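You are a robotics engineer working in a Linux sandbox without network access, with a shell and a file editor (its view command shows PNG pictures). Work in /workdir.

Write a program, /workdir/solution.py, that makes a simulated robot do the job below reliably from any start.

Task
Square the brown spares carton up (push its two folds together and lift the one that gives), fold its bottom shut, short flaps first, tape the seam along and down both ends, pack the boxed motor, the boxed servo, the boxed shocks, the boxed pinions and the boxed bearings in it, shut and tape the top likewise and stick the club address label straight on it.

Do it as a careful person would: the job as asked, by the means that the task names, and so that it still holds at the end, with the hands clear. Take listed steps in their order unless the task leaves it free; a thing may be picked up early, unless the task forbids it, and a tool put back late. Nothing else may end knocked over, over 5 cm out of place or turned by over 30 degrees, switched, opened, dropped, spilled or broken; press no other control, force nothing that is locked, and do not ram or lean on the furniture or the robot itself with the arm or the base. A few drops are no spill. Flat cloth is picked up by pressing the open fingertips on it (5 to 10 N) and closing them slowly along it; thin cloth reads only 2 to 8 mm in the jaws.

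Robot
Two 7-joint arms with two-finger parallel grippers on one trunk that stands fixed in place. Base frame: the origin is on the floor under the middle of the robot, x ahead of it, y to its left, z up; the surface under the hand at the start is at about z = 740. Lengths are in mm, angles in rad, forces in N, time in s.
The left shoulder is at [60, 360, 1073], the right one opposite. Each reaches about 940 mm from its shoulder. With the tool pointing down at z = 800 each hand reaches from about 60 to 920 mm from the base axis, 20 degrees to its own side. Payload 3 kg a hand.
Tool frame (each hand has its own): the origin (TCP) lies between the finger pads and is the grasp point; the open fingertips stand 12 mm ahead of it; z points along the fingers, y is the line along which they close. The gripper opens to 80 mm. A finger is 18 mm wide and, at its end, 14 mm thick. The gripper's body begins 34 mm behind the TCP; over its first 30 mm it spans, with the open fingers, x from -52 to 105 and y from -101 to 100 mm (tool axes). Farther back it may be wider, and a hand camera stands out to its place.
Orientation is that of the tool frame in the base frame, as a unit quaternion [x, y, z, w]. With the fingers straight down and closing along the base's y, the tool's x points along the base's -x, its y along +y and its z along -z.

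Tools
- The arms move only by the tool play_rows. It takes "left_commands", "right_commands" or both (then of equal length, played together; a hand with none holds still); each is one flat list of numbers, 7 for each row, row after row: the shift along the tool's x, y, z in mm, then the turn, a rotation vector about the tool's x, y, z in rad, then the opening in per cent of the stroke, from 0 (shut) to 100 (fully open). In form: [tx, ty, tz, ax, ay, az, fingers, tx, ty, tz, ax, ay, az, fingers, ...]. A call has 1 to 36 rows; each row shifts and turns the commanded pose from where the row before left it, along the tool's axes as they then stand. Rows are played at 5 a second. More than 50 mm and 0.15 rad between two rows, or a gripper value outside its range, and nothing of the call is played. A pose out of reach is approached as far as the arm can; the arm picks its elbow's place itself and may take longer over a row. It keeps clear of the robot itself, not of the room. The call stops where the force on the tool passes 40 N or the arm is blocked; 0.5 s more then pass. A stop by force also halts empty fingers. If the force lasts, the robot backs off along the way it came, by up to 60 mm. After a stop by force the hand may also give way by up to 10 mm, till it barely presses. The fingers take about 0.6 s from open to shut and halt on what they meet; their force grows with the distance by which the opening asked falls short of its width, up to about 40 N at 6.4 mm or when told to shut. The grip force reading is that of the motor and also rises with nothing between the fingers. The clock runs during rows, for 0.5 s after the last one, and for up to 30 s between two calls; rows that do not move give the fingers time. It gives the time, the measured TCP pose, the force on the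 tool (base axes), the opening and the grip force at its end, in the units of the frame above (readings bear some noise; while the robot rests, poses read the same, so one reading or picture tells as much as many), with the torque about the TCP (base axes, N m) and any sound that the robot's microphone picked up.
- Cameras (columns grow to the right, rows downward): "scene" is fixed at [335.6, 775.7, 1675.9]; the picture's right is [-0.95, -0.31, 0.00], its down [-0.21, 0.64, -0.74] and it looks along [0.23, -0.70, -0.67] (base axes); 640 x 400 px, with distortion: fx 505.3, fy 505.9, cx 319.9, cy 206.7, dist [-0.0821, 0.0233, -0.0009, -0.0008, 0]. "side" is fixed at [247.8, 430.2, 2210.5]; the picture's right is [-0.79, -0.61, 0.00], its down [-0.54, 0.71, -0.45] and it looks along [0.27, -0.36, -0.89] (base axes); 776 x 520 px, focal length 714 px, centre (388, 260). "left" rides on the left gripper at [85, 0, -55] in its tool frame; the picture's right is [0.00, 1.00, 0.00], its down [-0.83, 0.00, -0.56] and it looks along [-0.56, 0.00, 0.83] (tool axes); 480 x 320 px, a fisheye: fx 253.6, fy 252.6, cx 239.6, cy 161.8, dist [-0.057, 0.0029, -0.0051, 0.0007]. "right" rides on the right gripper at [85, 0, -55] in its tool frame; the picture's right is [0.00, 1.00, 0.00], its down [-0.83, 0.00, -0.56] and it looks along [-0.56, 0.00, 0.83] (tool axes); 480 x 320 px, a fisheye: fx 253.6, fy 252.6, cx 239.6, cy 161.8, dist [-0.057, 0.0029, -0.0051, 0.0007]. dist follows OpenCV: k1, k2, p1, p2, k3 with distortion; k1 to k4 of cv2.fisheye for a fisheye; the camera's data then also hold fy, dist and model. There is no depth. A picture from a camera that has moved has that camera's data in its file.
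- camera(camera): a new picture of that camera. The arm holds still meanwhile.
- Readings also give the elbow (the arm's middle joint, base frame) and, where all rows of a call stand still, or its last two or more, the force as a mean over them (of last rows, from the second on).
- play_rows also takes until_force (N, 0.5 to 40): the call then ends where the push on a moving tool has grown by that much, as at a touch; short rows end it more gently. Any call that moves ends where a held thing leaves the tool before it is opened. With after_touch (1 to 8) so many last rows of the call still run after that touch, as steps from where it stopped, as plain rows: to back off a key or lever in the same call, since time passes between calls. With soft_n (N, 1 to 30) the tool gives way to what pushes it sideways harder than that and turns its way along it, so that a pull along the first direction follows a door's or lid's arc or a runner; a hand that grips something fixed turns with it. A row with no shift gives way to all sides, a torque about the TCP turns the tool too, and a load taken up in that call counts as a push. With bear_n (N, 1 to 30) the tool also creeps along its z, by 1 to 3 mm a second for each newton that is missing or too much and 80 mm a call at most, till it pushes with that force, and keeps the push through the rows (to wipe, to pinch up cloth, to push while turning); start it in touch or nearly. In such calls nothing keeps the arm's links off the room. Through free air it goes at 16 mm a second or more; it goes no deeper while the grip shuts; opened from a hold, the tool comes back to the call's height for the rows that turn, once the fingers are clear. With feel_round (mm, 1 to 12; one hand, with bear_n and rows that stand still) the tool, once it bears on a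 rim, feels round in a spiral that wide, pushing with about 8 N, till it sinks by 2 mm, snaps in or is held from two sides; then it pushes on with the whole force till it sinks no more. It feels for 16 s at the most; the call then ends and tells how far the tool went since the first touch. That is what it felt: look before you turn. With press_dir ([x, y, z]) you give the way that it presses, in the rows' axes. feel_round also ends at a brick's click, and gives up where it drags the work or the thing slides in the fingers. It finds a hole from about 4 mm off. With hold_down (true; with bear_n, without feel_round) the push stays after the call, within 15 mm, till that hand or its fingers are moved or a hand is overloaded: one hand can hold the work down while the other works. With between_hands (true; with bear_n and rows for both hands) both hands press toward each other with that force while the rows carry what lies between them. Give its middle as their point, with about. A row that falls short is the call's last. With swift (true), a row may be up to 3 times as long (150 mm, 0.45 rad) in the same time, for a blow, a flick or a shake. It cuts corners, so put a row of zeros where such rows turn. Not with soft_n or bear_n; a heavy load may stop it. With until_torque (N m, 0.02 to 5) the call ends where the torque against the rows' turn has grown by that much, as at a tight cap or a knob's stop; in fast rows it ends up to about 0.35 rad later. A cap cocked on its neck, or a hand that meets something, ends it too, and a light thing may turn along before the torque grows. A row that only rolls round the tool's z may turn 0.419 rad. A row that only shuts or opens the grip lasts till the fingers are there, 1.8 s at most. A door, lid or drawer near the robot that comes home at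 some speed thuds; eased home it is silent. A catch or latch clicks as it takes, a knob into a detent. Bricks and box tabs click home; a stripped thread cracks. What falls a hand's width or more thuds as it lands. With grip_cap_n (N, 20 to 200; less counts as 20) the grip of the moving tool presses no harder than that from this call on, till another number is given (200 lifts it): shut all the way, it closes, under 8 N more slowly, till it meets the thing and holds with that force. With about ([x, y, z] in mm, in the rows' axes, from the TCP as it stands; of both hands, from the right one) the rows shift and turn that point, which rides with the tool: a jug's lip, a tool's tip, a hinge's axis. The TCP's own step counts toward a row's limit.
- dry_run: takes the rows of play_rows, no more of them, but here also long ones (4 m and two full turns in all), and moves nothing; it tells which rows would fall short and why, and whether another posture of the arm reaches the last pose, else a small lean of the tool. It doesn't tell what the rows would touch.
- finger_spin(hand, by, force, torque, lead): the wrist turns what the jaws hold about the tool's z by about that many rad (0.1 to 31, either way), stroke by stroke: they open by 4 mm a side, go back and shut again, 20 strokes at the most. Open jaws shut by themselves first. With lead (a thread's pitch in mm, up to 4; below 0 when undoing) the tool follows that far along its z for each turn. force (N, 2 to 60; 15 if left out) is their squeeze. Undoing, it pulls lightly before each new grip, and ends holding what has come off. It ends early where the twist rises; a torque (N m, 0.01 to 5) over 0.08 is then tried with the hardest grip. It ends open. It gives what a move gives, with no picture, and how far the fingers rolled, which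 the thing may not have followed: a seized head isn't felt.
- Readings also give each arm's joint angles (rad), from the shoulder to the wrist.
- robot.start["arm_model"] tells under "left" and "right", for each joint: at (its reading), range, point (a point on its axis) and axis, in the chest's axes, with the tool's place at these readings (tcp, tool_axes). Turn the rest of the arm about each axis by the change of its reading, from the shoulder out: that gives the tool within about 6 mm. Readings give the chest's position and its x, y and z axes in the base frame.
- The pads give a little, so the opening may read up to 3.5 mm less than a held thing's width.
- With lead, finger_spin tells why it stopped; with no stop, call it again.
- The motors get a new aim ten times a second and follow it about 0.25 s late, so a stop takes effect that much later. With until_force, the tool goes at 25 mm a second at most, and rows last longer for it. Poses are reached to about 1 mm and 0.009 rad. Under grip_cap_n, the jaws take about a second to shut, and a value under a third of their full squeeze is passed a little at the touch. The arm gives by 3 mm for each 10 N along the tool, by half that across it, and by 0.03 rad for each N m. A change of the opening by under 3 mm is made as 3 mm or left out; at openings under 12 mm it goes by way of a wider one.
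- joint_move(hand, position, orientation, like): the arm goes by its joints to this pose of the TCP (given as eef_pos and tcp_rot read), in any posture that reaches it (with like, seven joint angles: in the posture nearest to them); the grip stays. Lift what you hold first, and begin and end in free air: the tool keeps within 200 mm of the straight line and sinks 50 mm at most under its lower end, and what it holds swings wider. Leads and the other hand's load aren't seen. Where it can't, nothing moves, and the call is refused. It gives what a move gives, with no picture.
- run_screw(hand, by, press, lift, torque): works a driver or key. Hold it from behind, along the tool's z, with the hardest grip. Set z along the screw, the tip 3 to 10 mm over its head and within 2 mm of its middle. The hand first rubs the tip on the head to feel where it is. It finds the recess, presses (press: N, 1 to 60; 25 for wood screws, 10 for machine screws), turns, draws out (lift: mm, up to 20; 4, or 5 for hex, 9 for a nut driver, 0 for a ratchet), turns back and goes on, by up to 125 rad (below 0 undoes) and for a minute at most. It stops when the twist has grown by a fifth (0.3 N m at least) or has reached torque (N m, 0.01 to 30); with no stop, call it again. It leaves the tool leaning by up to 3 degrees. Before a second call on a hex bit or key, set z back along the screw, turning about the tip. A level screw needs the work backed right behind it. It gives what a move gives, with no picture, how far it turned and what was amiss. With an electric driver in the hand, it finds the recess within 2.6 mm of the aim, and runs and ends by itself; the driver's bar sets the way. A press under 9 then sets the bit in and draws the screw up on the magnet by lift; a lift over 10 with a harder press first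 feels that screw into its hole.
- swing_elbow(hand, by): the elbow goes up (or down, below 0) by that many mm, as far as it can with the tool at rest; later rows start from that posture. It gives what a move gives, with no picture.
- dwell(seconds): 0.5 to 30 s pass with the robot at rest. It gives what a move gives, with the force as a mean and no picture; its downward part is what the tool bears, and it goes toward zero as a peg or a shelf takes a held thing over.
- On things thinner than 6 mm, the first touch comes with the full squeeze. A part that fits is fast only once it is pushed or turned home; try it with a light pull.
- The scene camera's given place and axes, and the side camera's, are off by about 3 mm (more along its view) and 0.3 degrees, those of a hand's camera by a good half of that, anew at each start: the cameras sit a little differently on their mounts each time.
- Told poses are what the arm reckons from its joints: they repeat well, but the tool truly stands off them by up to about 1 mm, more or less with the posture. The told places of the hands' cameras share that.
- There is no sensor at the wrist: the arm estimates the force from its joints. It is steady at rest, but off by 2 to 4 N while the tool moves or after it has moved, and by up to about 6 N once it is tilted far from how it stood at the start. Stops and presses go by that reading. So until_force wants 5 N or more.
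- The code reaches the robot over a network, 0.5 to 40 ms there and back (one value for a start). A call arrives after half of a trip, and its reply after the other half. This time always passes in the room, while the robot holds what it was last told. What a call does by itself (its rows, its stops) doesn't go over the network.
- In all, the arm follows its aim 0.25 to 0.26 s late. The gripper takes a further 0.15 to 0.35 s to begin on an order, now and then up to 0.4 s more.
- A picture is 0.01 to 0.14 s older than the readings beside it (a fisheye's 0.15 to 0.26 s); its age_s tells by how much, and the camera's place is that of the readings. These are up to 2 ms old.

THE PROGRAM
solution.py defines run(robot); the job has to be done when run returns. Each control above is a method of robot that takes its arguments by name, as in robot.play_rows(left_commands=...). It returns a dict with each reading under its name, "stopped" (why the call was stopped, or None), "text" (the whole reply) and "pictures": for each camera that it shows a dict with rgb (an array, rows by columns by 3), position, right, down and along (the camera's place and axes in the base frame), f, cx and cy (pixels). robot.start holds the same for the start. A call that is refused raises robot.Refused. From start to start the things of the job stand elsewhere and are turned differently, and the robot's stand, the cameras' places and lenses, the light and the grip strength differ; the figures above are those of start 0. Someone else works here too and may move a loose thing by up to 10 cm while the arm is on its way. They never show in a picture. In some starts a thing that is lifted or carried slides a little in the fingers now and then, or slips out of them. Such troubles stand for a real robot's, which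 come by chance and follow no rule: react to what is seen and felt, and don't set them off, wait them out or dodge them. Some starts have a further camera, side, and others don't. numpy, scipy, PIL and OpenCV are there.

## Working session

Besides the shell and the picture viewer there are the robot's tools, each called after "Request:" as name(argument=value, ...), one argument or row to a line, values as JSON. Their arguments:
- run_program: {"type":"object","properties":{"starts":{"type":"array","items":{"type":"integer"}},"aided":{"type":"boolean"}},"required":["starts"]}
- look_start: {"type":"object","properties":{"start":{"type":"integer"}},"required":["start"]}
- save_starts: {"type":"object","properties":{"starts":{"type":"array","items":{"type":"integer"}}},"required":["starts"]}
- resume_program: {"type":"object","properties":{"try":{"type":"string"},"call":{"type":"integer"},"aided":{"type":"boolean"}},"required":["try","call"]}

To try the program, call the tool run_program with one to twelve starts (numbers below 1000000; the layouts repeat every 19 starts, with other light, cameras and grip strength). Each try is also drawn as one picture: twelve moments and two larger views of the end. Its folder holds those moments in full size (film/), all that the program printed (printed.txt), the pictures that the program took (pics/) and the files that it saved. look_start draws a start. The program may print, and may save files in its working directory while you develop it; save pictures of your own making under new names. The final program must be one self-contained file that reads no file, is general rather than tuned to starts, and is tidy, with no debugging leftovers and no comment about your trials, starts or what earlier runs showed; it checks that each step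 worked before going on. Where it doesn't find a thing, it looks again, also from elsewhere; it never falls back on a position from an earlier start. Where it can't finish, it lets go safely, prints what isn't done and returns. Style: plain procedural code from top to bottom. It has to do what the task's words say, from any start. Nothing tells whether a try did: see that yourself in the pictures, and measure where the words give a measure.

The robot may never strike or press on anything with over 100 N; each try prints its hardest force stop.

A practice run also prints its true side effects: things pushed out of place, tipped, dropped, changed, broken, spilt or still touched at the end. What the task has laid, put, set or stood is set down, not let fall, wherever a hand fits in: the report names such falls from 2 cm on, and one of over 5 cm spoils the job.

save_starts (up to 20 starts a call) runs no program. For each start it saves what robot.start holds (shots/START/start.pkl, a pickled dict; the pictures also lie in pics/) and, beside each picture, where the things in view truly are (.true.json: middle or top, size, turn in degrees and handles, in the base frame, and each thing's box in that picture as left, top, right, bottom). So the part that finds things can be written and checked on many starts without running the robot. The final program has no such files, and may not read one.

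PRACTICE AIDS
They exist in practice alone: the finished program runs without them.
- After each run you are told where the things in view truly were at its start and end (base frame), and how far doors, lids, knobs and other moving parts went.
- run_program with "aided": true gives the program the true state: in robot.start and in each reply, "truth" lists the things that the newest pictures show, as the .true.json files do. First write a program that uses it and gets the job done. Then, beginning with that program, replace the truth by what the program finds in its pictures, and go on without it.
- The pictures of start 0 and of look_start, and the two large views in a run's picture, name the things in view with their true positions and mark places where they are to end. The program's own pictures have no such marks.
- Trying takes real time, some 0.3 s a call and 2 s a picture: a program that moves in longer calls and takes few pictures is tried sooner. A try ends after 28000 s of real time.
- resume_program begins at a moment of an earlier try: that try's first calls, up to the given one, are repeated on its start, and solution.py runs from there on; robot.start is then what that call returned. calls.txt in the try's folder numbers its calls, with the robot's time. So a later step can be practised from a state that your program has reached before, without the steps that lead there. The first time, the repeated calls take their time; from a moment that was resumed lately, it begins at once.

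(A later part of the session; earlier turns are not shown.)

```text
truly, parts that move: brown spares carton back bottom flap turns from 90 (shut) to 0 (open) degrees: 0 at the start, -92.6 to 90.4 on the way, 90 at the end; brown spares carton back wall turns from 90 (shut) to 0 (open) degrees: 178 at the start, 46.7 to 178 on the way, 90.6 at the end; rear left buggy wheel turns from 0 (shut) to 360 (open) degrees: -0 at the start, -0 to -0 on the way, -0 at the end; brown spares carton back top flap turns from 90 (shut) to 0 (open) degrees: 0 at the start, -120 to 90.4 on the way, 90.3 at the end; brown spares carton front bottom flap turns from 90 (shut) to 0 (open) degrees: 0 at the start, -93.4 to 90.4 on the way, 90 at the end; brown spares carton left bottom flap turns from 90 (shut) to 0 (open) degrees: 0 at the start, 0 to 142.6 on the way, 89.7 at the end; rear right buggy wheel turns from 0 (shut) to 360 (open) degrees: -0 at the start, -0 to -0 on the way, -0 at the end; brown spares carton left wall turns from 90 (shut) to 0 (open) degrees: 2 at the start, 2 to 133.3 on the way, 89.4 at the end

start 151: the program ran to its end; ended at 1152 s after 616 calls; force stops 0; side effects: boxed servo was let fall 3 cm into its place; boxed shocks was let fall 2 cm into its place; picture: runs/088_start151/film.png
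truly, at the start (base frame, mm): boxed motor middle [468.0, 131.0, 760.0], turned 0.0 degrees; brown spares carton inside top [603.0, -23.0, 813.0], turned -163.0 degrees; boxed servo middle [573.0, 121.0, 753.0], turned -104.0 degrees; boxed shocks middle [772.0, 62.0, 751.0], turned -119.0 degrees; boxed pinions middle [649.0, 137.0, 750.0], turned 96.0 degrees; boxed bearings middle [832.0, -40.0, 752.0], turned 56.0 degrees; club address label middle [871.0, 142.0, 815.0], turned -91.0 degrees; rear left buggy wheel middle [583.0, 415.0, 802.0], turned to -0.0 degrees (shut 0.0, open 360.0); long stick pack middle [628.0, 319.0, 752.0], turned 0.0 degrees; blue battery strap middle [648.0, 255.0, 747.0], turned 0.0 degrees; brown spares carton back top flap middle [507.0, -189.0, 751.0], turned to 0.0 degrees (shut 90.0, open 0.0); brown spares carton right top flap middle [477.0, -194.0, 744.0], turned to -0.0 degrees (shut 90.0, open 0.0); brown spares carton back wall middle [482.0, -106.0, 751.0], turned to 178.0 degrees (shut 90.0, open 0.0); rear right buggy wheel middle [757.0, 415.0, 802.0], turned to -0.0 degrees (shut 0.0, open 360.0); silver buggy motor middle [762.0, 321.0, 758.0], turned 0.0 degrees; red finned motor clamp middle [782.0, 257.0, 757.0], turned -90.0 degrees
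truly, at the end (base frame, mm): brown spares carton middle [558.0, -140.0, 792.0], turned 180.0 degrees; boxed motor middle [559.0, -108.0, 765.0], turned 89.0 degrees; brown spares carton inside top [559.0, -68.0, 748.0], turned 180.0 degrees; boxed servo middle [558.0, -56.0, 756.0], turned -90.0 degrees; boxed shocks middle [559.0, -55.0, 780.0], turned 90.0 degrees; boxed pinions middle [559.0, -108.0, 795.0], turned -180.0 degrees; boxed bearings middle [559.0, -57.0, 803.0], turned 0.0 degrees; club address label middle [560.0, -39.0, 845.0], turned -91.0 degrees; brown spares carton back top flap middle [558.0, -32.0, 843.0], turned to 90.3 degrees (shut 90.0, open 0.0); brown spares carton front top flap middle [559.0, -104.0, 843.0], turned to 90.2 degrees (shut 90.0, open 0.0); brown spares carton back wall middle [558.0, 4.0, 792.0], turned to 90.7 degrees (shut 90.0, open 0.0); long stick pack middle [628.0, 319.0, 752.0], turned 0.0 degrees; brown spares carton right top flap middle [492.0, -67.0, 839.0], turned to 89.9 degrees (shut 90.0, open 0.0); blue battery strap middle [648.0, 255.0, 747.0], turned 0.0 degrees; yellow capped oil middle [636.0, -532.0, 791.0], turned -90.0 degrees; orange towel middle [407.0, -559.0, 760.0], its own corners [[422.0, -566.0, 743.0], [497.0, -494.0, 743.0], [444.0, -485.0, 775.0], [430.0, -713.0, 759.0]], 29% lying open
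truly, parts that move: rear left buggy wheel turns from 0 (shut) to 360 (open) degrees: -0 at the start, -0 to -0 on the way, -0 at the end; brown spares carton back top flap turns from 90 (shut) to 0 (open) degrees: 0 at the start, -118.2 to 90.4 on the way, 90.3 at the end; brown spares carton right top flap turns from 90 (shut) to 0 (open) degrees: -0 at the start, -82.6 to 141.6 on the way, 89.9 at the end; brown spares carton back wall turns from 90 (shut) to 0 (open) degrees: 178 at the start, 46.9 to 178 on the way, 90.7 at the end; rear right buggy wheel turns from 0 (shut) to 360 (open) degrees: -0 at the start, -0 to -0 on the way, -0 at the end; brown spares carton front top flap turns from 90 (shut) to 0 (open) degrees: 0 at the start, -121.7 to 90.4 on the way, 90.2 at the end; brown spares carton left top flap turns from 90 (shut) to 0 (open) degrees: 0 at the start, -82.2 to 146 on the way, 89.9 at the end; brown spares carton left wall turns from 90 (shut) to 0 (open) degrees: 2 at the start, 2 to 133.1 on the way, 89.3 at the end

start 133: the program ran to its end; ended at 1140 s after 605 calls; force stops 0; side effects: boxed servo was let fall 4 cm into its place; picture: runs/088_start133/film.png
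truly, at the start (base frame, mm): brown spares carton middle [579.0, -102.0, 742.0], turned -98.0 degrees; boxed motor middle [764.0, 146.0, 760.0], turned 52.0 degrees; brown spares carton inside top [535.0, -96.0, 813.0], turned -98.0 degrees; boxed servo middle [583.0, 72.0, 753.0], turned -121.0 degrees; boxed shocks middle [799.0, -30.0, 751.0], turned -124.0 degrees; boxed pinions middle [690.0, 37.0, 750.0], turned 177.0 degrees; boxed bearings middle [499.0, 125.0, 752.0], turned -94.0 degrees; club address label middle [870.0, 178.0, 815.0], turned -86.0 degrees; brown spares carton back wall middle [560.0, -241.0, 751.0], turned to 178.0 degrees (shut 90.0, open 0.0); brown spares carton back bottom flap middle [475.0, -229.0, 751.0], turned to 0.0 degrees (shut 90.0, open 0.0); blue battery strap middle [648.0, 255.0, 747.0], turned 0.0 degrees; brown spares carton right bottom flap middle [474.0, -259.0, 744.0], turned to -0.0 degrees (shut 90.0, open 0.0); long stick pack middle [628.0, 319.0, 752.0], turned 0.0 degrees; red finned motor clamp middle [782.0, 257.0, 757.0], turned -90.0 degrees; rear left buggy wheel middle [583.0, 415.0, 802.0], turned to -0.0 degrees (shut 0.0, open 360.0); silver buggy motor middle [762.0, 321.0, 758.0], turned 0.0 degrees
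truly, at the end (base frame, mm): brown spares carton middle [555.0, -152.0, 792.0], turned 177.0 degrees; boxed motor middle [556.0, -118.0, 765.0], turned -92.0 degrees; brown spares carton inside top [559.0, -81.0, 748.0], turned 177.0 degrees; boxed servo middle [560.0, -67.0, 756.0], turned -92.0 degrees; boxed shocks middle [558.0, -70.0, 780.0], turned 87.0 degrees; boxed pinions middle [555.0, -120.0, 795.0], turned 178.0 degrees; boxed bearings middle [559.0, -69.0, 803.0], turned -3.0 degrees; club address label middle [557.0, -53.0, 845.0], turned -92.0 degrees; brown spares carton front top flap middle [557.0, -117.0, 843.0], turned to 90.3 degrees (shut 90.0, open 0.0); brown spares carton back top flap middle [557.0, -44.0, 843.0], turned to 90.3 degrees (shut 90.0, open 0.0); rear left buggy wheel middle [583.0, 415.0, 802.0], turned to -0.0 degrees (shut 0.0, open 360.0); brown spares carton back wall middle [559.0, -9.0, 792.0], turned to 91.4 degrees (shut 90.0, open 0.0); yellow capped oil middle [636.0, -532.0, 791.0], turned -90.0 degrees; long stick pack middle [628.0, 319.0, 752.0], turned 0.0 degrees; brown spares carton right top flap middle [491.0, -77.0, 839.0], turned to 90.0 degrees (shut 90.0, open 0.0); blue battery strap middle [648.0, 255.0, 747.0], turned 0.0 degrees
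truly, parts that move: brown spares carton back wall turns from 90 (shut) to 0 (open) degrees: 178 at the start, 46.7 to 178 on the way, 91.4 at the end; brown spares carton back bottom flap turns from 90 (shut) to 0 (open) degrees: 0 at the start, -93.7 to 90.4 on the way, 90 at the end; brown spares carton right bottom flap turns from 90 (shut) to 0 (open) degrees: -0 at the start, -0 to 144.1 on the way, 89.7 at the end; rear left buggy wheel turns from 0 (shut) to 360 (open) degrees: -0 at the start, -0 to -0 on the way, -0 at the end; rear right buggy wheel turns from 0 (shut) to 360 (open) degrees: -0 at the start, -0 to -0 on the way, -0 at the end; brown spares carton left top flap turns from 90 (shut) to 0 (open) degrees: 0 at the start, -84.2 to 150.5 on the way, 90.9 at the end; brown spares carton left wall turns from 90 (shut) to 0 (open) degrees: 2 at the start, 2 to 133.3 on the way, 88.6 at the end; brown spares carton front top flap turns from 90 (shut) to 0 (open) degrees: 0 at the start, -121.8 to 90.4 on the way, 90.3 at the end

start 134: the program ran to its end; ended at 1105 s after 585 calls; force stops 1, the hardest at 40 N; side effects: none; picture: runs/088_start134/film.png
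truly, at the start (base frame, mm): boxed motor middle [542.0, 87.0, 760.0], turned 178.0 degrees; brown spares carton inside top [593.0, -92.0, 813.0], turned -107.0 degrees; boxed servo middle [447.0, -71.0, 753.0], turned 19.0 degrees; boxed shocks middle [624.0, 132.0, 751.0], turned -9.0 degrees; boxed pinions middle [626.0, 51.0, 750.0], turned -87.0 degrees; boxed bearings middle [703.0, 95.0, 752.0], turned 158.0 degrees; club address label middle [821.0, 106.0, 815.0], turned -69.0 degrees; brown spares carton back wall middle [594.0, -238.0, 751.0], turned to 178.0 degrees (shut 90.0, open 0.0); brown spares carton right wall middle [585.0, -267.0, 744.0], turned to 2.0 degrees (shut 90.0, open 0.0); brown spares carton back top flap middle [676.0, -264.0, 751.0], turned to 0.0 degrees (shut 90.0, open 0.0); brown spares carton back bottom flap middle [511.0, -213.0, 751.0], turned to 0.0 degrees (shut 90.0, open 0.0); brown spares carton right top flap middle [663.0, -292.0, 744.0], turned to -0.0 degrees (shut 90.0, open 0.0); brown spares carton right bottom flap middle [506.0, -243.0, 744.0], turned to -0.0 degrees (shut 90.0, open 0.0); brown spares carton left wall middle [644.0, -76.0, 748.0], turned to 2.0 degrees (shut 90.0, open 0.0); brown spares carton front top flap middle [718.0, -130.0, 742.0], turned to 0.0 degrees (shut 90.0, open 0.0); brown spares carton front bottom flap middle [553.0, -79.0, 742.0], turned to 0.0 degrees (shut 90.0, open 0.0)
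truly, at the end (base frame, mm): brown spares carton middle [557.0, -188.0, 792.0], turned 175.0 degrees; boxed motor middle [558.0, -153.0, 767.0], turned -95.0 degrees; brown spares carton inside top [562.0, -116.0, 748.0], turned 175.0 degrees; boxed servo middle [563.0, -96.0, 756.0], turned 86.0 degrees; boxed pinions middle [557.0, -153.0, 797.0], turned -6.0 degrees; boxed bearings middle [562.0, -99.0, 803.0], turned 175.0 degrees; club address label middle [560.0, -87.0, 845.0], turned -94.0 degrees; rear left buggy wheel middle [534.0, 365.0, 802.0], turned to 7.7 degrees (shut 0.0, open 360.0); brown spares carton back top flap middle [561.0, -80.0, 843.0], turned to 90.2 degrees (shut 90.0, open 0.0); long stick pack middle [578.0, 269.0, 752.0], turned 0.0 degrees; blue battery strap middle [598.0, 205.0, 747.0], turned 0.0 degrees; yellow capped oil middle [586.0, -582.0, 791.0], turned -90.0 degrees; brown spares carton front top flap middle [559.0, -152.0, 843.0], turned to 90.3 degrees (shut 90.0, open 0.0); brown spares carton back wall middle [564.0, -44.0, 792.0], turned to 91.8 degrees (shut 90.0, open 0.0); brown spares carton right top flap middle [494.0, -110.0, 839.0], turned to 89.9 degrees (shut 90.0, open 0.0); red tape gun middle [681.0, -452.0, 769.0], turned 10.0 degrees
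truly, parts that move: brown spares carton back wall turns from 90 (shut) to 0 (open) degrees: 178 at the start, 46.3 to 178 on the way, 91.8 at the end; brown spares carton right wall turns from 90 (shut) to 0 (open) degrees: 2 at the start, 2 to 133.7 on the way, 88.2 at the end; brown spares carton back top flap turns from 90 (shut) to 0 (open) degrees: 0 at the start, -121.6 to 90.4 on the way, 90.2 at the end; brown spares carton back bottom flap turns from 90 (shut) to 0 (open) degrees: 0 at the start, -92.9 to 90.3 on the way, 90 at the end; brown spares carton right top flap turns from 90 (shut) to 0 (open) degrees: -0 at the start, -85.3 to 148.9 on the way, 89.9 at the end; brown spares carton right bottom flap turns from 90 (shut) to 0 (open) degrees: -0 at the start, -0 to 146.3 on the way, 89.7 at the end; brown spares carton left wall turns from 90 (shut) to 0 (open) degrees: 2 at the start, 2 to 122.5 on the way, 88.2 at the end; brown spares carton front top flap turns from 90 (shut) to 0 (open) degrees: 0 at the start, -121.3 to 90.3 on the way, 90.3 at the end

start 136: the program ran to its end; ended at 613 s after 311 calls; force stops 0; side effects: none; picture: runs/088_start136/film.png
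truly, at the start (base frame, mm): brown spares carton middle [704.0, -37.0, 742.0], turned -72.0 degrees; boxed motor middle [558.0, 111.0, 760.0], turned -130.0 degrees; brown spares carton inside top [662.0, -51.0, 813.0], turned -72.0 degrees; boxed servo middle [643.0, 198.0, 753.0], turned -155.0 degrees; boxed shocks middle [727.0, 207.0, 751.0], turned -70.0 degrees; boxed pinions middle [810.0, 234.0, 750.0], turned -40.0 degrees; boxed bearings middle [758.0, 112.0, 752.0], turned 106.0 degrees; club address label middle [931.0, 237.0, 815.0], turned -117.0 degrees; brown spares carton back bottom flap middle [665.0, -197.0, 751.0], turned to 0.0 degrees (shut 90.0, open 0.0); brown spares carton front bottom flap middle [622.0, -64.0, 742.0], turned to 0.0 degrees (shut 90.0, open 0.0); brown spares carton left bottom flap middle [616.0, -34.0, 748.0], turned to 0.0 degrees (shut 90.0, open 0.0); brown spares carton back wall middle [747.0, -170.0, 751.0], turned to 178.0 degrees (shut 90.0, open 0.0); brown spares carton left wall middle [695.0, -9.0, 748.0], turned to 2.0 degrees (shut 90.0, open 0.0); rear left buggy wheel middle [633.0, 465.0, 802.0], turned to -0.0 degrees (shut 0.0, open 360.0); long stick pack middle [678.0, 369.0, 752.0], turned 0.0 degrees; blue battery strap middle [698.0, 305.0, 747.0], turned 0.0 degrees
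truly, at the end (base frame, mm): brown spares carton middle [536.0, -149.0, 861.0], turned -1.0 degrees; boxed motor middle [519.0, 328.0, 760.0], turned -45.0 degrees; brown spares carton inside top [536.0, -77.0, 906.0], turned -1.0 degrees; boxed servo middle [531.0, 430.0, 753.0], turned 0.0 degrees; boxed shocks middle [699.0, 239.0, 751.0], turned -135.0 degrees; boxed pinions middle [750.0, 169.0, 750.0], turned 0.0 degrees; boxed bearings middle [450.0, 280.0, 752.0], turned 91.0 degrees; club address label middle [931.0, 237.0, 815.0], turned -117.0 degrees; brown spares carton front bottom flap middle [536.0, -121.0, 934.0], turned to 52.0 degrees (shut 90.0, open 0.0); brown spares carton back bottom flap middle [543.0, -33.0, 934.0], turned to 52.1 degrees (shut 90.0, open 0.0); brown spares carton back wall middle [544.0, -5.0, 861.0], turned to 92.7 degrees (shut 90.0, open 0.0); brown spares carton left bottom flap middle [474.0, -78.0, 909.0], turned to 88.7 degrees (shut 90.0, open 0.0); orange towel middle [457.0, -509.0, 760.0], its own corners [[472.0, -516.0, 743.0], [547.0, -444.0, 743.0], [494.0, -435.0, 775.0], [480.0, -663.0, 759.0]], 29% lying open; brown spares carton right bottom flap middle [606.0, -76.0, 909.0], turned to 88.7 degrees (shut 90.0, open 0.0); brown spares carton left wall middle [438.0, -76.0, 861.0], turned to 87.3 degrees (shut 90.0, open 0.0); brown spares carton front top flap middle [536.0, -148.0, 775.0], turned to 1.3 degrees (shut 90.0, open 0.0)
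truly, parts that move: brown spares carton back bottom flap turns from 90 (shut) to 0 (open) degrees: 0 at the start, -93.2 to 90.3 on the way, 52.1 at the end; brown spares carton front bottom flap turns from 90 (shut) to 0 (open) degrees: 0 at the start, -93.6 to 90.3 on the way, 52 at the end; brown spares carton left bottom flap turns from 90 (shut) to 0 (open) degrees: 0 at the start, 0 to 146.4 on the way, 88.7 at the end; brown spares carton back wall turns from 90 (shut) to 0 (open) degrees: 178 at the start, 46.1 to 178 on the way, 92.7 at the end; brown spares carton left wall turns from 90 (shut) to 0 (open) degrees: 2 at the start, 2 to 133.9 on the way, 87.3 at the end; rear left buggy wheel turns from 0 (shut) to 360 (open) degrees: -0 at the start, -0 to -0 on the way, -0 at the end; brown spares carton back top flap turns from 90 (shut) to 0 (open) degrees: 0 at the start, -1.8 to 2.4 on the way, 0.8 at the end; brown spares carton left top flap turns from 90 (shut) to 0 (open) degrees: 0 at the start, 0 to 0.4 on the way, 0.2 at the end
Stopped: the tape gun is not to be seen. Not done: tape the bottom, turn the carton over, open the top flaps, pack the boxes, fold the top, tape the top, stick the label on.

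start 137: the program ran to its end; ended at 1045 s after 550 calls; force stops 0; side effects: boxed motor was let fall 2 cm into its place; boxed servo was let fall 4 cm into its place; picture: runs/088_start137/film.png
truly, at the start (base frame, mm): brown spares carton middle [534.0, -210.0, 742.0], turned -148.0 degrees; boxed motor middle [716.0, 96.0, 760.0], turned -164.0 degrees; brown spares carton inside top [510.0, -172.0, 813.0], turned -148.0 degrees; boxed servo middle [504.0, 136.0, 753.0], turned 170.0 degrees; boxed shocks middle [737.0, -132.0, 751.0], turned 163.0 degrees; boxed pinions middle [615.0, -50.0, 750.0], turned 137.0 degrees; boxed bearings middle [468.0, -44.0, 752.0], turned 70.0 degrees; club address label middle [824.0, 111.0, 815.0], turned -73.0 degrees; front left buggy wheel middle [533.0, 625.0, 802.0], turned to -0.0 degrees (shut 0.0, open 360.0); brown spares carton left top flap middle [604.0, -263.0, 748.0], turned to 0.0 degrees (shut 90.0, open 0.0); brown spares carton front top flap middle [580.0, -283.0, 742.0], turned to 0.0 degrees (shut 90.0, open 0.0); gold thumb nut middle [512.0, 527.0, 746.0], turned -90.0 degrees; brown spares carton back top flap middle [462.0, -358.0, 751.0], turned to 0.0 degrees (shut 90.0, open 0.0); brown spares carton left wall middle [560.0, -194.0, 748.0], turned to 2.0 degrees (shut 90.0, open 0.0); red tape gun middle [674.0, -448.0, 769.0], turned 10.0 degrees; gold thumb nut middle [512.0, 463.0, 746.0], turned -90.0 degrees
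truly, at the end (base frame, mm): brown spares carton middle [551.0, -185.0, 792.0], turned 180.0 degrees; boxed motor middle [551.0, -151.0, 765.0], turned 90.0 degrees; brown spares carton inside top [551.0, -114.0, 748.0], turned 180.0 degrees; boxed servo middle [549.0, -98.0, 756.0], turned -90.0 degrees; boxed shocks middle [548.0, -99.0, 780.0], turned 90.0 degrees; boxed pinions middle [550.0, -150.0, 795.0], turned -88.0 degrees; boxed bearings middle [548.0, -99.0, 803.0], turned 1.0 degrees; club address label middle [551.0, -85.0, 845.0], turned -91.0 degrees; rear left buggy wheel middle [533.0, 365.0, 802.0], turned to -0.0 degrees (shut 0.0, open 360.0); brown spares carton back top flap middle [549.0, -77.0, 843.0], turned to 90.3 degrees (shut 90.0, open 0.0); long stick pack middle [578.0, 269.0, 752.0], turned 0.0 degrees; blue battery strap middle [598.0, 205.0, 747.0], turned 0.0 degrees; yellow capped oil middle [586.0, -582.0, 791.0], turned -90.0 degrees; brown spares carton front top flap middle [551.0, -150.0, 843.0], turned to 90.3 degrees (shut 90.0, open 0.0); brown spares carton back wall middle [549.0, -42.0, 792.0], turned to 91.3 degrees (shut 90.0, open 0.0); brown spares carton right top flap middle [484.0, -112.0, 839.0], turned to 90.7 degrees (shut 90.0, open 0.0)
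truly, parts that move: front left buggy wheel turns from 0 (shut) to 360 (open) degrees: -0 at the start, -0 to -0 on the way, -0 at the end; brown spares carton left top flap turns from 90 (shut) to 0 (open) degrees: 0 at the start, -84.7 to 146.5 on the way, 90 at the end; brown spares carton front top flap turns from 90 (shut) to 0 (open) degrees: 0 at the start, -119.3 to 90.4 on the way, 90.3 at the end; brown spares carton back top flap turns from 90 (shut) to 0 (open) degrees: 0 at the start, -123.9 to 90.4 on the way, 90.3 at the end; brown spares carton left wall turns from 90 (shut) to 0 (open) degrees: 2 at the start, 2 to 123.1 on the way, 88.7 at the end; brown spares carton back wall turns from 90 (shut) to 0 (open) degrees: 178 at the start, 45.9 to 178 on the way, 91.3 at the end; rear left buggy wheel turns from 0 (shut) to 360 (open) degrees: -0 at the start, -0 to -0 on the way, -0 at the end; brown spares carton left bottom flap turns from 90 (shut) to 0 (open) degrees: 0 at the start, 0 to 143.6 on the way, 89.7 at the end

start 141: the program ran to its end; ended at 1124 s after 606 calls; force stops 0; side effects: boxed motor was let fall 2 cm into its place; boxed servo was let fall 3 cm into its place; boxed shocks was let fall 2 cm into its place; picture: runs/088_start141/film.png
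truly, at the start (base frame, mm): brown spares carton middle [549.0, -83.0, 742.0], turned -92.0 degrees; boxed motor middle [483.0, 188.0, 760.0], turned 128.0 degrees; brown spares carton inside top [504.0, -81.0, 813.0], turned -92.0 degrees; boxed servo middle [605.0, 142.0, 753.0], turned -39.0 degrees; boxed shocks middle [710.0, 103.0, 751.0], turned 34.0 degrees; boxed pinions middle [419.0, 64.0, 750.0], turned -47.0 degrees; boxed bearings middle [762.0, -73.0, 752.0], turned -163.0 degrees; club address label middle [848.0, 153.0, 815.0], turned -89.0 degrees; brown spares carton back bottom flap middle [458.0, -220.0, 751.0], turned to 0.0 degrees (shut 90.0, open 0.0); brown spares carton back wall middle [544.0, -222.0, 751.0], turned to 178.0 degrees (shut 90.0, open 0.0); brown spares carton back top flap middle [630.0, -225.0, 751.0], turned to 0.0 degrees (shut 90.0, open 0.0); brown spares carton front bottom flap middle [462.0, -80.0, 742.0], turned to 0.0 degrees (shut 90.0, open 0.0); brown spares carton left bottom flap middle [467.0, -50.0, 748.0], turned to 0.0 degrees (shut 90.0, open 0.0); brown spares carton left wall middle [550.0, -53.0, 748.0], turned to 2.0 degrees (shut 90.0, open 0.0); brown spares carton front top flap middle [635.0, -86.0, 742.0], turned to 0.0 degrees (shut 90.0, open 0.0); blue battery strap middle [598.0, 255.0, 747.0], turned 0.0 degrees
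truly, at the end (base frame, mm): brown spares carton middle [551.0, -151.0, 792.0], turned 176.0 degrees; boxed motor middle [553.0, -119.0, 765.0], turned 85.0 degrees; brown spares carton inside top [555.0, -79.0, 748.0], turned 176.0 degrees; boxed servo middle [555.0, -64.0, 756.0], turned 85.0 degrees; boxed shocks middle [556.0, -63.0, 780.0], turned -95.0 degrees; boxed pinions middle [552.0, -117.0, 795.0], turned -4.0 degrees; boxed bearings middle [555.0, -64.0, 803.0], turned -4.0 degrees; club address label middle [561.0, -50.0, 845.0], turned -94.0 degrees; rear left buggy wheel middle [533.0, 415.0, 802.0], turned to -0.0 degrees (shut 0.0, open 360.0); brown spares carton front top flap middle [553.0, -115.0, 843.0], turned to 90.3 degrees (shut 90.0, open 0.0); yellow capped oil middle [586.0, -532.0, 791.0], turned -90.0 degrees; long stick pack middle [578.0, 319.0, 752.0], turned 0.0 degrees; blue battery strap middle [598.0, 255.0, 747.0], turned 0.0 degrees; brown spares carton back top flap middle [556.0, -43.0, 843.0], turned to 90.3 degrees (shut 90.0, open 0.0); brown spares carton back wall middle [558.0, -7.0, 792.0], turned to 90.9 degrees (shut 90.0, open 0.0); brown spares carton right top flap middle [488.0, -74.0, 839.0], turned to 90.0 degrees (shut 90.0, open 0.0)
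truly, parts that move: brown spares carton back bottom flap turns from 90 (shut) to 0 (open) degrees: 0 at the start, -92.2 to 90.3 on the way, 90 at the end; brown spares carton back wall turns from 90 (shut) to 0 (open) degrees: 178 at the start, 46.1 to 178 on the way, 90.9 at the end; brown spares carton back top flap turns from 90 (shut) to 0 (open) degrees: 0 at the start, -117.6 to 90.3 on the way, 90.3 at the end; brown spares carton front bottom flap turns from 90 (shut) to 0 (open) degrees: 0 at the start, -94.4 to 90.3 on the way, 90 at the end; brown spares carton left bottom flap turns from 90 (shut) to 0 (open) degrees: 0 at the start, 0 to 139.6 on the way, 89.7 at the end; brown spares carton left wall turns from 90 (shut) to 0 (open) degrees: 2 at the start, 2 to 133.9 on the way, 89.1 at the end; brown spares carton front top flap turns from 90 (shut) to 0 (open) degrees: 0 at the start, -124.3 to 90.4 on the way, 90.3 at the end; rear left buggy wheel turns from 0 (shut) to 360 (open) degrees: -0 at the start, -0 to -0 on the way, -0 at the end

start 146: the program ran to its end; ended at 1134 s after 593 calls; force stops 0; side effects: boxed servo was let fall 4 cm into its place; picture: runs/088_start146/film.png
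truly, at the start (base frame, mm): brown spares carton middle [617.0, 10.0, 742.0], turned -54.0 degrees; boxed motor middle [679.0, 224.0, 760.0], turned 166.0 degrees; brown spares carton inside top [581.0, -16.0, 813.0], turned -54.0 degrees; boxed servo middle [783.0, 115.0, 753.0], turned -28.0 degrees; boxed shocks middle [833.0, 206.0, 751.0], turned -139.0 degrees; boxed pinions middle [832.0, 33.0, 750.0], turned 174.0 degrees; boxed bearings middle [507.0, 161.0, 752.0], turned -79.0 degrees; club address label middle [931.0, 213.0, 815.0], turned -77.0 degrees; brown spares carton back bottom flap middle [629.0, -154.0, 751.0], turned to 0.0 degrees (shut 90.0, open 0.0); brown spares carton front bottom flap middle [547.0, -41.0, 742.0], turned to 0.0 degrees (shut 90.0, open 0.0); rear left buggy wheel middle [633.0, 465.0, 802.0], turned to -0.0 degrees (shut 0.0, open 360.0); brown spares carton left bottom flap middle [533.0, -14.0, 748.0], turned to 0.0 degrees (shut 90.0, open 0.0); long stick pack middle [678.0, 369.0, 752.0], turned 0.0 degrees; blue battery strap middle [698.0, 305.0, 747.0], turned 0.0 degrees; brown spares carton back wall middle [699.0, -104.0, 751.0], turned to 178.0 degrees (shut 90.0, open 0.0); brown spares carton left wall middle [600.0, 34.0, 748.0], turned to 2.0 degrees (shut 90.0, open 0.0)
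truly, at the end (base frame, mm): brown spares carton middle [555.0, -143.0, 792.0], turned 177.0 degrees; boxed motor middle [556.0, -108.0, 765.0], turned 89.0 degrees; brown spares carton inside top [559.0, -71.0, 748.0], turned 177.0 degrees; boxed servo middle [556.0, -55.0, 756.0], turned -94.0 degrees; boxed shocks middle [556.0, -53.0, 780.0], turned -94.0 degrees; boxed pinions middle [555.0, -103.0, 795.0], turned -3.0 degrees; boxed bearings middle [557.0, -57.0, 803.0], turned -3.0 degrees; club address label middle [554.0, -42.0, 845.0], turned -93.0 degrees; orange towel middle [457.0, -509.0, 760.0], its own corners [[472.0, -516.0, 743.0], [547.0, -444.0, 743.0], [494.0, -435.0, 775.0], [480.0, -663.0, 759.0]], 29% lying open; brown spares carton front top flap middle [557.0, -107.0, 843.0], turned to 90.2 degrees (shut 90.0, open 0.0); brown spares carton back top flap middle [554.0, -35.0, 843.0], turned to 90.2 degrees (shut 90.0, open 0.0); brown spares carton back wall middle [556.0, 1.0, 792.0], turned to 92.7 degrees (shut 90.0, open 0.0); brown spares carton right top flap middle [489.0, -66.0, 839.0], turned to 89.9 degrees (shut 90.0, open 0.0); yellow capped oil middle [686.0, -482.0, 791.0], turned -90.0 degrees; brown spares carton left top flap middle [621.0, -76.0, 839.0], turned to 89.9 degrees (shut 90.0, open 0.0); rear left buggy wheel middle [633.0, 465.0, 802.0], turned to -0.0 degrees (shut 0.0, open 360.0)
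truly, parts that move: brown spares carton back bottom flap turns from 90 (shut) to 0 (open) degrees: 0 at the start, -93.7 to 90.3 on the way, 90 at the end; brown spares carton front bottom flap turns from 90 (shut) to 0 (open) degrees: 0 at the start, -93.5 to 90.4 on the way, 90 at the end; rear left buggy wheel turns from 0 (shut) to 360 (open) degrees: -0 at the start, -0 to -0 on the way, -0 at the end; brown spares carton left bottom flap turns from 90 (shut) to 0 (open) degrees: 0 at the start, 0 to 145.6 on the way, 89.7 at the end; brown spares carton back wall turns from 90 (shut) to 0 (open) degrees: 178 at the start, 46.5 to 178 on the way, 92.7 at the end; brown spares carton left wall turns from 90 (shut) to 0 (open) degrees: 2 at the start, 2 to 133.5 on the way, 87.3 at the end; brown spares carton back top flap turns from 90 (shut) to 0 (open) degrees: 0 at the start, -118.3 to 90.4 on the way, 90.2 at the end; brown spares carton front top flap turns from 90 (shut) to 0 (open) degrees: 0 at the start, -123.6 to 90.4 on the way, 90.2 at the end

start 148: the program ran to its end; ended at 201 s after 102 calls; force stops 0; side effects: none; picture: runs/088_start148/film.png
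truly, at the start (base frame, mm): boxed motor middle [652.0, 113.0, 760.0], turned -123.0 degrees; brown spares carton inside top [514.0, 4.0, 813.0], turned 163.0 degrees; boxed servo middle [551.0, 191.0, 753.0], turned -69.0 degrees; boxed shocks middle [409.0, 191.0, 751.0], turned 15.0 degrees; boxed pinions middle [674.0, -18.0, 750.0], turned 155.0 degrees; boxed bearings middle [706.0, -174.0, 752.0], turned 137.0 degrees; club address label middle [802.0, 149.0, 815.0], turned -92.0 degrees; rear left buggy wheel middle [533.0, 415.0, 802.0], turned to -0.0 degrees (shut 0.0, open 360.0); long stick pack middle [578.0, 319.0, 752.0], turned 0.0 degrees; blue battery strap middle [598.0, 255.0, 747.0], turned 0.0 degrees; brown spares carton left top flap middle [506.0, -126.0, 748.0], turned to 0.0 degrees (shut 90.0, open 0.0); brown spares carton back bottom flap middle [393.0, 85.0, 751.0], turned to 0.0 degrees (shut 90.0, open 0.0); brown spares carton front top flap middle [476.0, -121.0, 742.0], turned to 0.0 degrees (shut 90.0, open 0.0); silver buggy motor middle [712.0, 321.0, 758.0], turned 0.0 degrees; rear right buggy wheel middle [707.0, 415.0, 802.0], turned to -0.0 degrees (shut 0.0, open 360.0); red finned motor clamp middle [732.0, 257.0, 757.0], turned -90.0 degrees
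truly, at the end (base frame, mm): boxed motor middle [403.0, 469.0, 760.0], turned -134.0 degrees; brown spares carton inside top [514.0, 4.0, 813.0], turned 163.0 degrees; boxed servo middle [551.0, 191.0, 753.0], turned -69.0 degrees; boxed shocks middle [401.0, 560.0, 751.0], turned 135.0 degrees; boxed pinions middle [431.0, 309.0, 750.0], turned -135.0 degrees; boxed bearings middle [393.0, 370.0, 752.0], turned 0.0 degrees; club address label middle [802.0, 149.0, 815.0], turned -92.0 degrees; rear left buggy wheel middle [533.0, 415.0, 802.0], turned to -0.0 degrees (shut 0.0, open 360.0); long stick pack middle [578.0, 319.0, 752.0], turned 0.0 degrees; blue battery strap middle [598.0, 255.0, 747.0], turned 0.0 degrees; yellow capped oil middle [586.0, -532.0, 791.0], turned -90.0 degrees; red tape gun middle [649.0, -368.0, 769.0], turned 13.0 degrees; brown spares carton back bottom flap middle [393.0, 85.0, 751.0], turned to 0.0 degrees (shut 90.0, open 0.0); brown spares carton front bottom flap middle [527.0, 44.0, 742.0], turned to 0.0 degrees (shut 90.0, open 0.0); brown spares carton left bottom flap middle [554.0, 32.0, 748.0], turned to 0.0 degrees (shut 90.0, open 0.0); blue capped oil middle [586.0, -588.0, 791.0], turned -90.0 degrees
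truly, parts that move: rear left buggy wheel turns from 0 (shut) to 360 (open) degrees: -0 at the start, -0 to -0 on the way, -0 at the end; brown spares carton left top flap turns from 90 (shut) to 0 (open) degrees: 0 at the start, 0 to 0 on the way, 0 at the end; brown spares carton back bottom flap turns from 90 (shut) to 0 (open) degrees: 0 at the start, 0 to 0 on the way, 0 at the end; brown spares carton front top flap turns from 90 (shut) to 0 (open) degrees: 0 at the start, 0 to 0 on the way, 0 at the end; rear right buggy wheel turns from 0 (shut) to 360 (open) degrees: -0 at the start, -0 to -0 on the way, -0 at the end; brown spares carton left wall turns from 90 (shut) to 0 (open) degrees: 2 at the start, 2 to 2 on the way, 2 at the end; brown spares carton back top flap turns from 90 (shut) to 0 (open) degrees: 0 at the start, 0 to 0 on the way, 0 at the end; brown spares carton left bottom flap turns from 90 (shut) to 0 (open) degrees: 0 at the start, 0 to 0 on the way, 0 at the end
Stopped: the boxed shocks is not to be seen. Not done: make room, square the carton up, stand it bottom up, open the bottom flaps, fold the bottom, tape the bottom, turn the carton over, open the top flaps, pack the boxes, fold the top, tape the top, stick the label on.

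start 150: the program ran to its end; ended at 1404 s after 761 calls; force stops 1, the hardest at 40 N; side effects: boxed motor was let fall 3 cm into its place; boxed shocks was let fall 2 cm into its place; picture: runs/088_start150/film.png
truly, at the start (base frame, mm): brown spares carton middle [639.0, -156.0, 742.0], turned -116.0 degrees; boxed motor middle [552.0, 57.0, 760.0], turned -169.0 degrees; brown spares carton inside top [599.0, -136.0, 813.0], turned -116.0 degrees; boxed servo middle [427.0, 53.0, 753.0], turned 144.0 degrees; boxed shocks middle [427.0, 147.0, 751.0], turned 110.0 degrees; boxed pinions middle [631.0, 36.0, 750.0], turned 55.0 degrees; boxed bearings middle [816.0, 30.0, 752.0], turned -1.0 degrees; club address label middle [824.0, 154.0, 815.0], turned -109.0 degrees; blue battery strap middle [598.0, 205.0, 747.0], turned 0.0 degrees; long stick pack middle [578.0, 269.0, 752.0], turned 0.0 degrees; red finned motor clamp middle [732.0, 207.0, 757.0], turned -90.0 degrees; rear left buggy wheel middle [533.0, 365.0, 802.0], turned to -0.0 degrees (shut 0.0, open 360.0); silver buggy motor middle [712.0, 271.0, 758.0], turned 0.0 degrees; brown spares carton back bottom flap middle [500.0, -244.0, 751.0], turned to 0.0 degrees (shut 90.0, open 0.0); brown spares carton right bottom flap middle [491.0, -273.0, 744.0], turned to -0.0 degrees (shut 90.0, open 0.0); rear right buggy wheel middle [707.0, 365.0, 802.0], turned to -0.0 degrees (shut 0.0, open 360.0)
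truly, at the end (base frame, mm): brown spares carton middle [563.0, -192.0, 792.0], turned 180.0 degrees; boxed motor middle [562.0, -152.0, 765.0], turned 90.0 degrees; brown spares carton inside top [563.0, -120.0, 748.0], turned 180.0 degrees; boxed servo middle [561.0, -102.0, 756.0], turned 90.0 degrees; boxed shocks middle [561.0, -104.0, 780.0], turned 87.0 degrees; boxed pinions middle [559.0, -153.0, 795.0], turned 0.0 degrees; boxed bearings middle [562.0, -103.0, 803.0], turned 0.0 degrees; club address label middle [568.0, -91.0, 845.0], turned -90.0 degrees; rear left buggy wheel middle [533.0, 365.0, 802.0], turned to -0.0 degrees (shut 0.0, open 360.0); brown spares carton front top flap middle [563.0, -156.0, 843.0], turned to 90.3 degrees (shut 90.0, open 0.0); long stick pack middle [578.0, 269.0, 752.0], turned 0.0 degrees; blue battery strap middle [598.0, 205.0, 747.0], turned 0.0 degrees; brown spares carton back top flap middle [560.0, -84.0, 843.0], turned to 90.3 degrees (shut 90.0, open 0.0); yellow capped oil middle [586.0, -582.0, 791.0], turned -90.0 degrees; brown spares carton right top flap middle [495.0, -119.0, 839.0], turned to 90.9 degrees (shut 90.0, open 0.0); brown spares carton back wall middle [560.0, -48.0, 792.0], turned to 91.5 degrees (shut 90.0, open 0.0)
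truly, parts that move: rear left buggy wheel turns from 0 (shut) to 360 (open) degrees: -0 at the start, -0 to -0 on the way, -0 at the end; brown spares carton back bottom flap turns from 90 (shut) to 0 (open) degrees: 0 at the start, -92.8 to 90.3 on the way, 90 at the end; brown spares carton right bottom flap turns from 90 (shut) to 0 (open) degrees: -0 at the start, -0 to 147.4 on the way, 89.7 at the end; rear right buggy wheel turns from 0 (shut) to 360 (open) degrees: -0 at the start, -0 to -0 on the way, -0 at the end; brown spares carton back wall turns from 90 (shut) to 0 (open) degrees: 178 at the start, 46.5 to 178 on the way, 91.5 at the end; brown spares carton right wall turns from 90 (shut) to 0 (open) degrees: 2 at the start, 2 to 133.5 on the way, 88.5 at the end; brown spares carton front bottom flap turns from 90 (shut) to 0 (open) degrees: 0 at the start, -93.3 to 90.3 on the way, 90 at the end; brown spares carton left wall turns from 90 (shut) to 0 (open) degrees: 2 at the start, 2 to 122.7 on the way, 88.5 at the end
```

```bash
cd /workdir; ls; ls runs | tail -15; wc -l base.py see.py steps.py plan.py dev.py; cat sl.sh; cat mk.sh
```

```text
__pycache__
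base.py
bench.py
cases.pkl
cset.py
dev.py
e1.py
exp.py
exp_keep.py
exp_label.py
exp_pack.py
fake.py
g1.py
g10.py
g2.py
g3.py
g4.py
g5.py
g6.py
g7.py
g8.py
g9.py
ik.py
kin.py
last.py
lastm.sh
lg.sh
mk.sh
mont.py
newfit.py
o1.txt
o2.txt
old
ov.py
pics
plan.py
pv.py
runs
see.py
see_old.py
sf.py
shots
sim.py
simall.sh
sl.sh
solution.py
start0
steps.py
sweep.py
t.py
t1.py
t2.py
t3.py
t4.py
t5.py
t6.py
t7.py
things.py
tl.sh
tv.py
v
vis.py
x.sh
x_peel.py
087_start125
087_start126
087_start130
088_start123
088_start133
088_start134
088_start136
088_start137
088_start141
088_start144
088_start145
088_start146
088_start148
088_start150
088_start151
  260 base.py
  256 see.py
  405 steps.py
  556 plan.py
  116 dev.py
 1593 total
#!/bin/bash
# short condensed log
W=${W:-230} ./lg.sh $1 $2 | sed -E 's/ C[-0-9,]+ y-?[0-9]+ t[0-9]+//; s/left hand out of reach, approached as far as the arm can/LOOR/; s/right hand out of reach, approached as far as the arm can/ROOR/; s/ [A-Za-z]+=-?[0-9]+//g; s/the force on the tool changed by as much.*/touch/; s/the force on the tool passed its limit at/FORCE/; s/the readings are from.*//' | grep -v 'by_the_ends:5\|put:6.*touch' | cut -c1-${C:-130}
#!/bin/bash
# ./mk.sh [run_folder stage] ; env EXTRA = python line appended
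cd /workdir; cat base.py see.py steps.py plan.py dev.py > solution.py
if [ -n "$1" ]; then echo "RESUME = ('$1', $2)" >> solution.py; grep "^== $2 " runs/$1/log.txt; fi
echo "$EXTRA" >> solution.py
python3 -m py_compile solution.py
```

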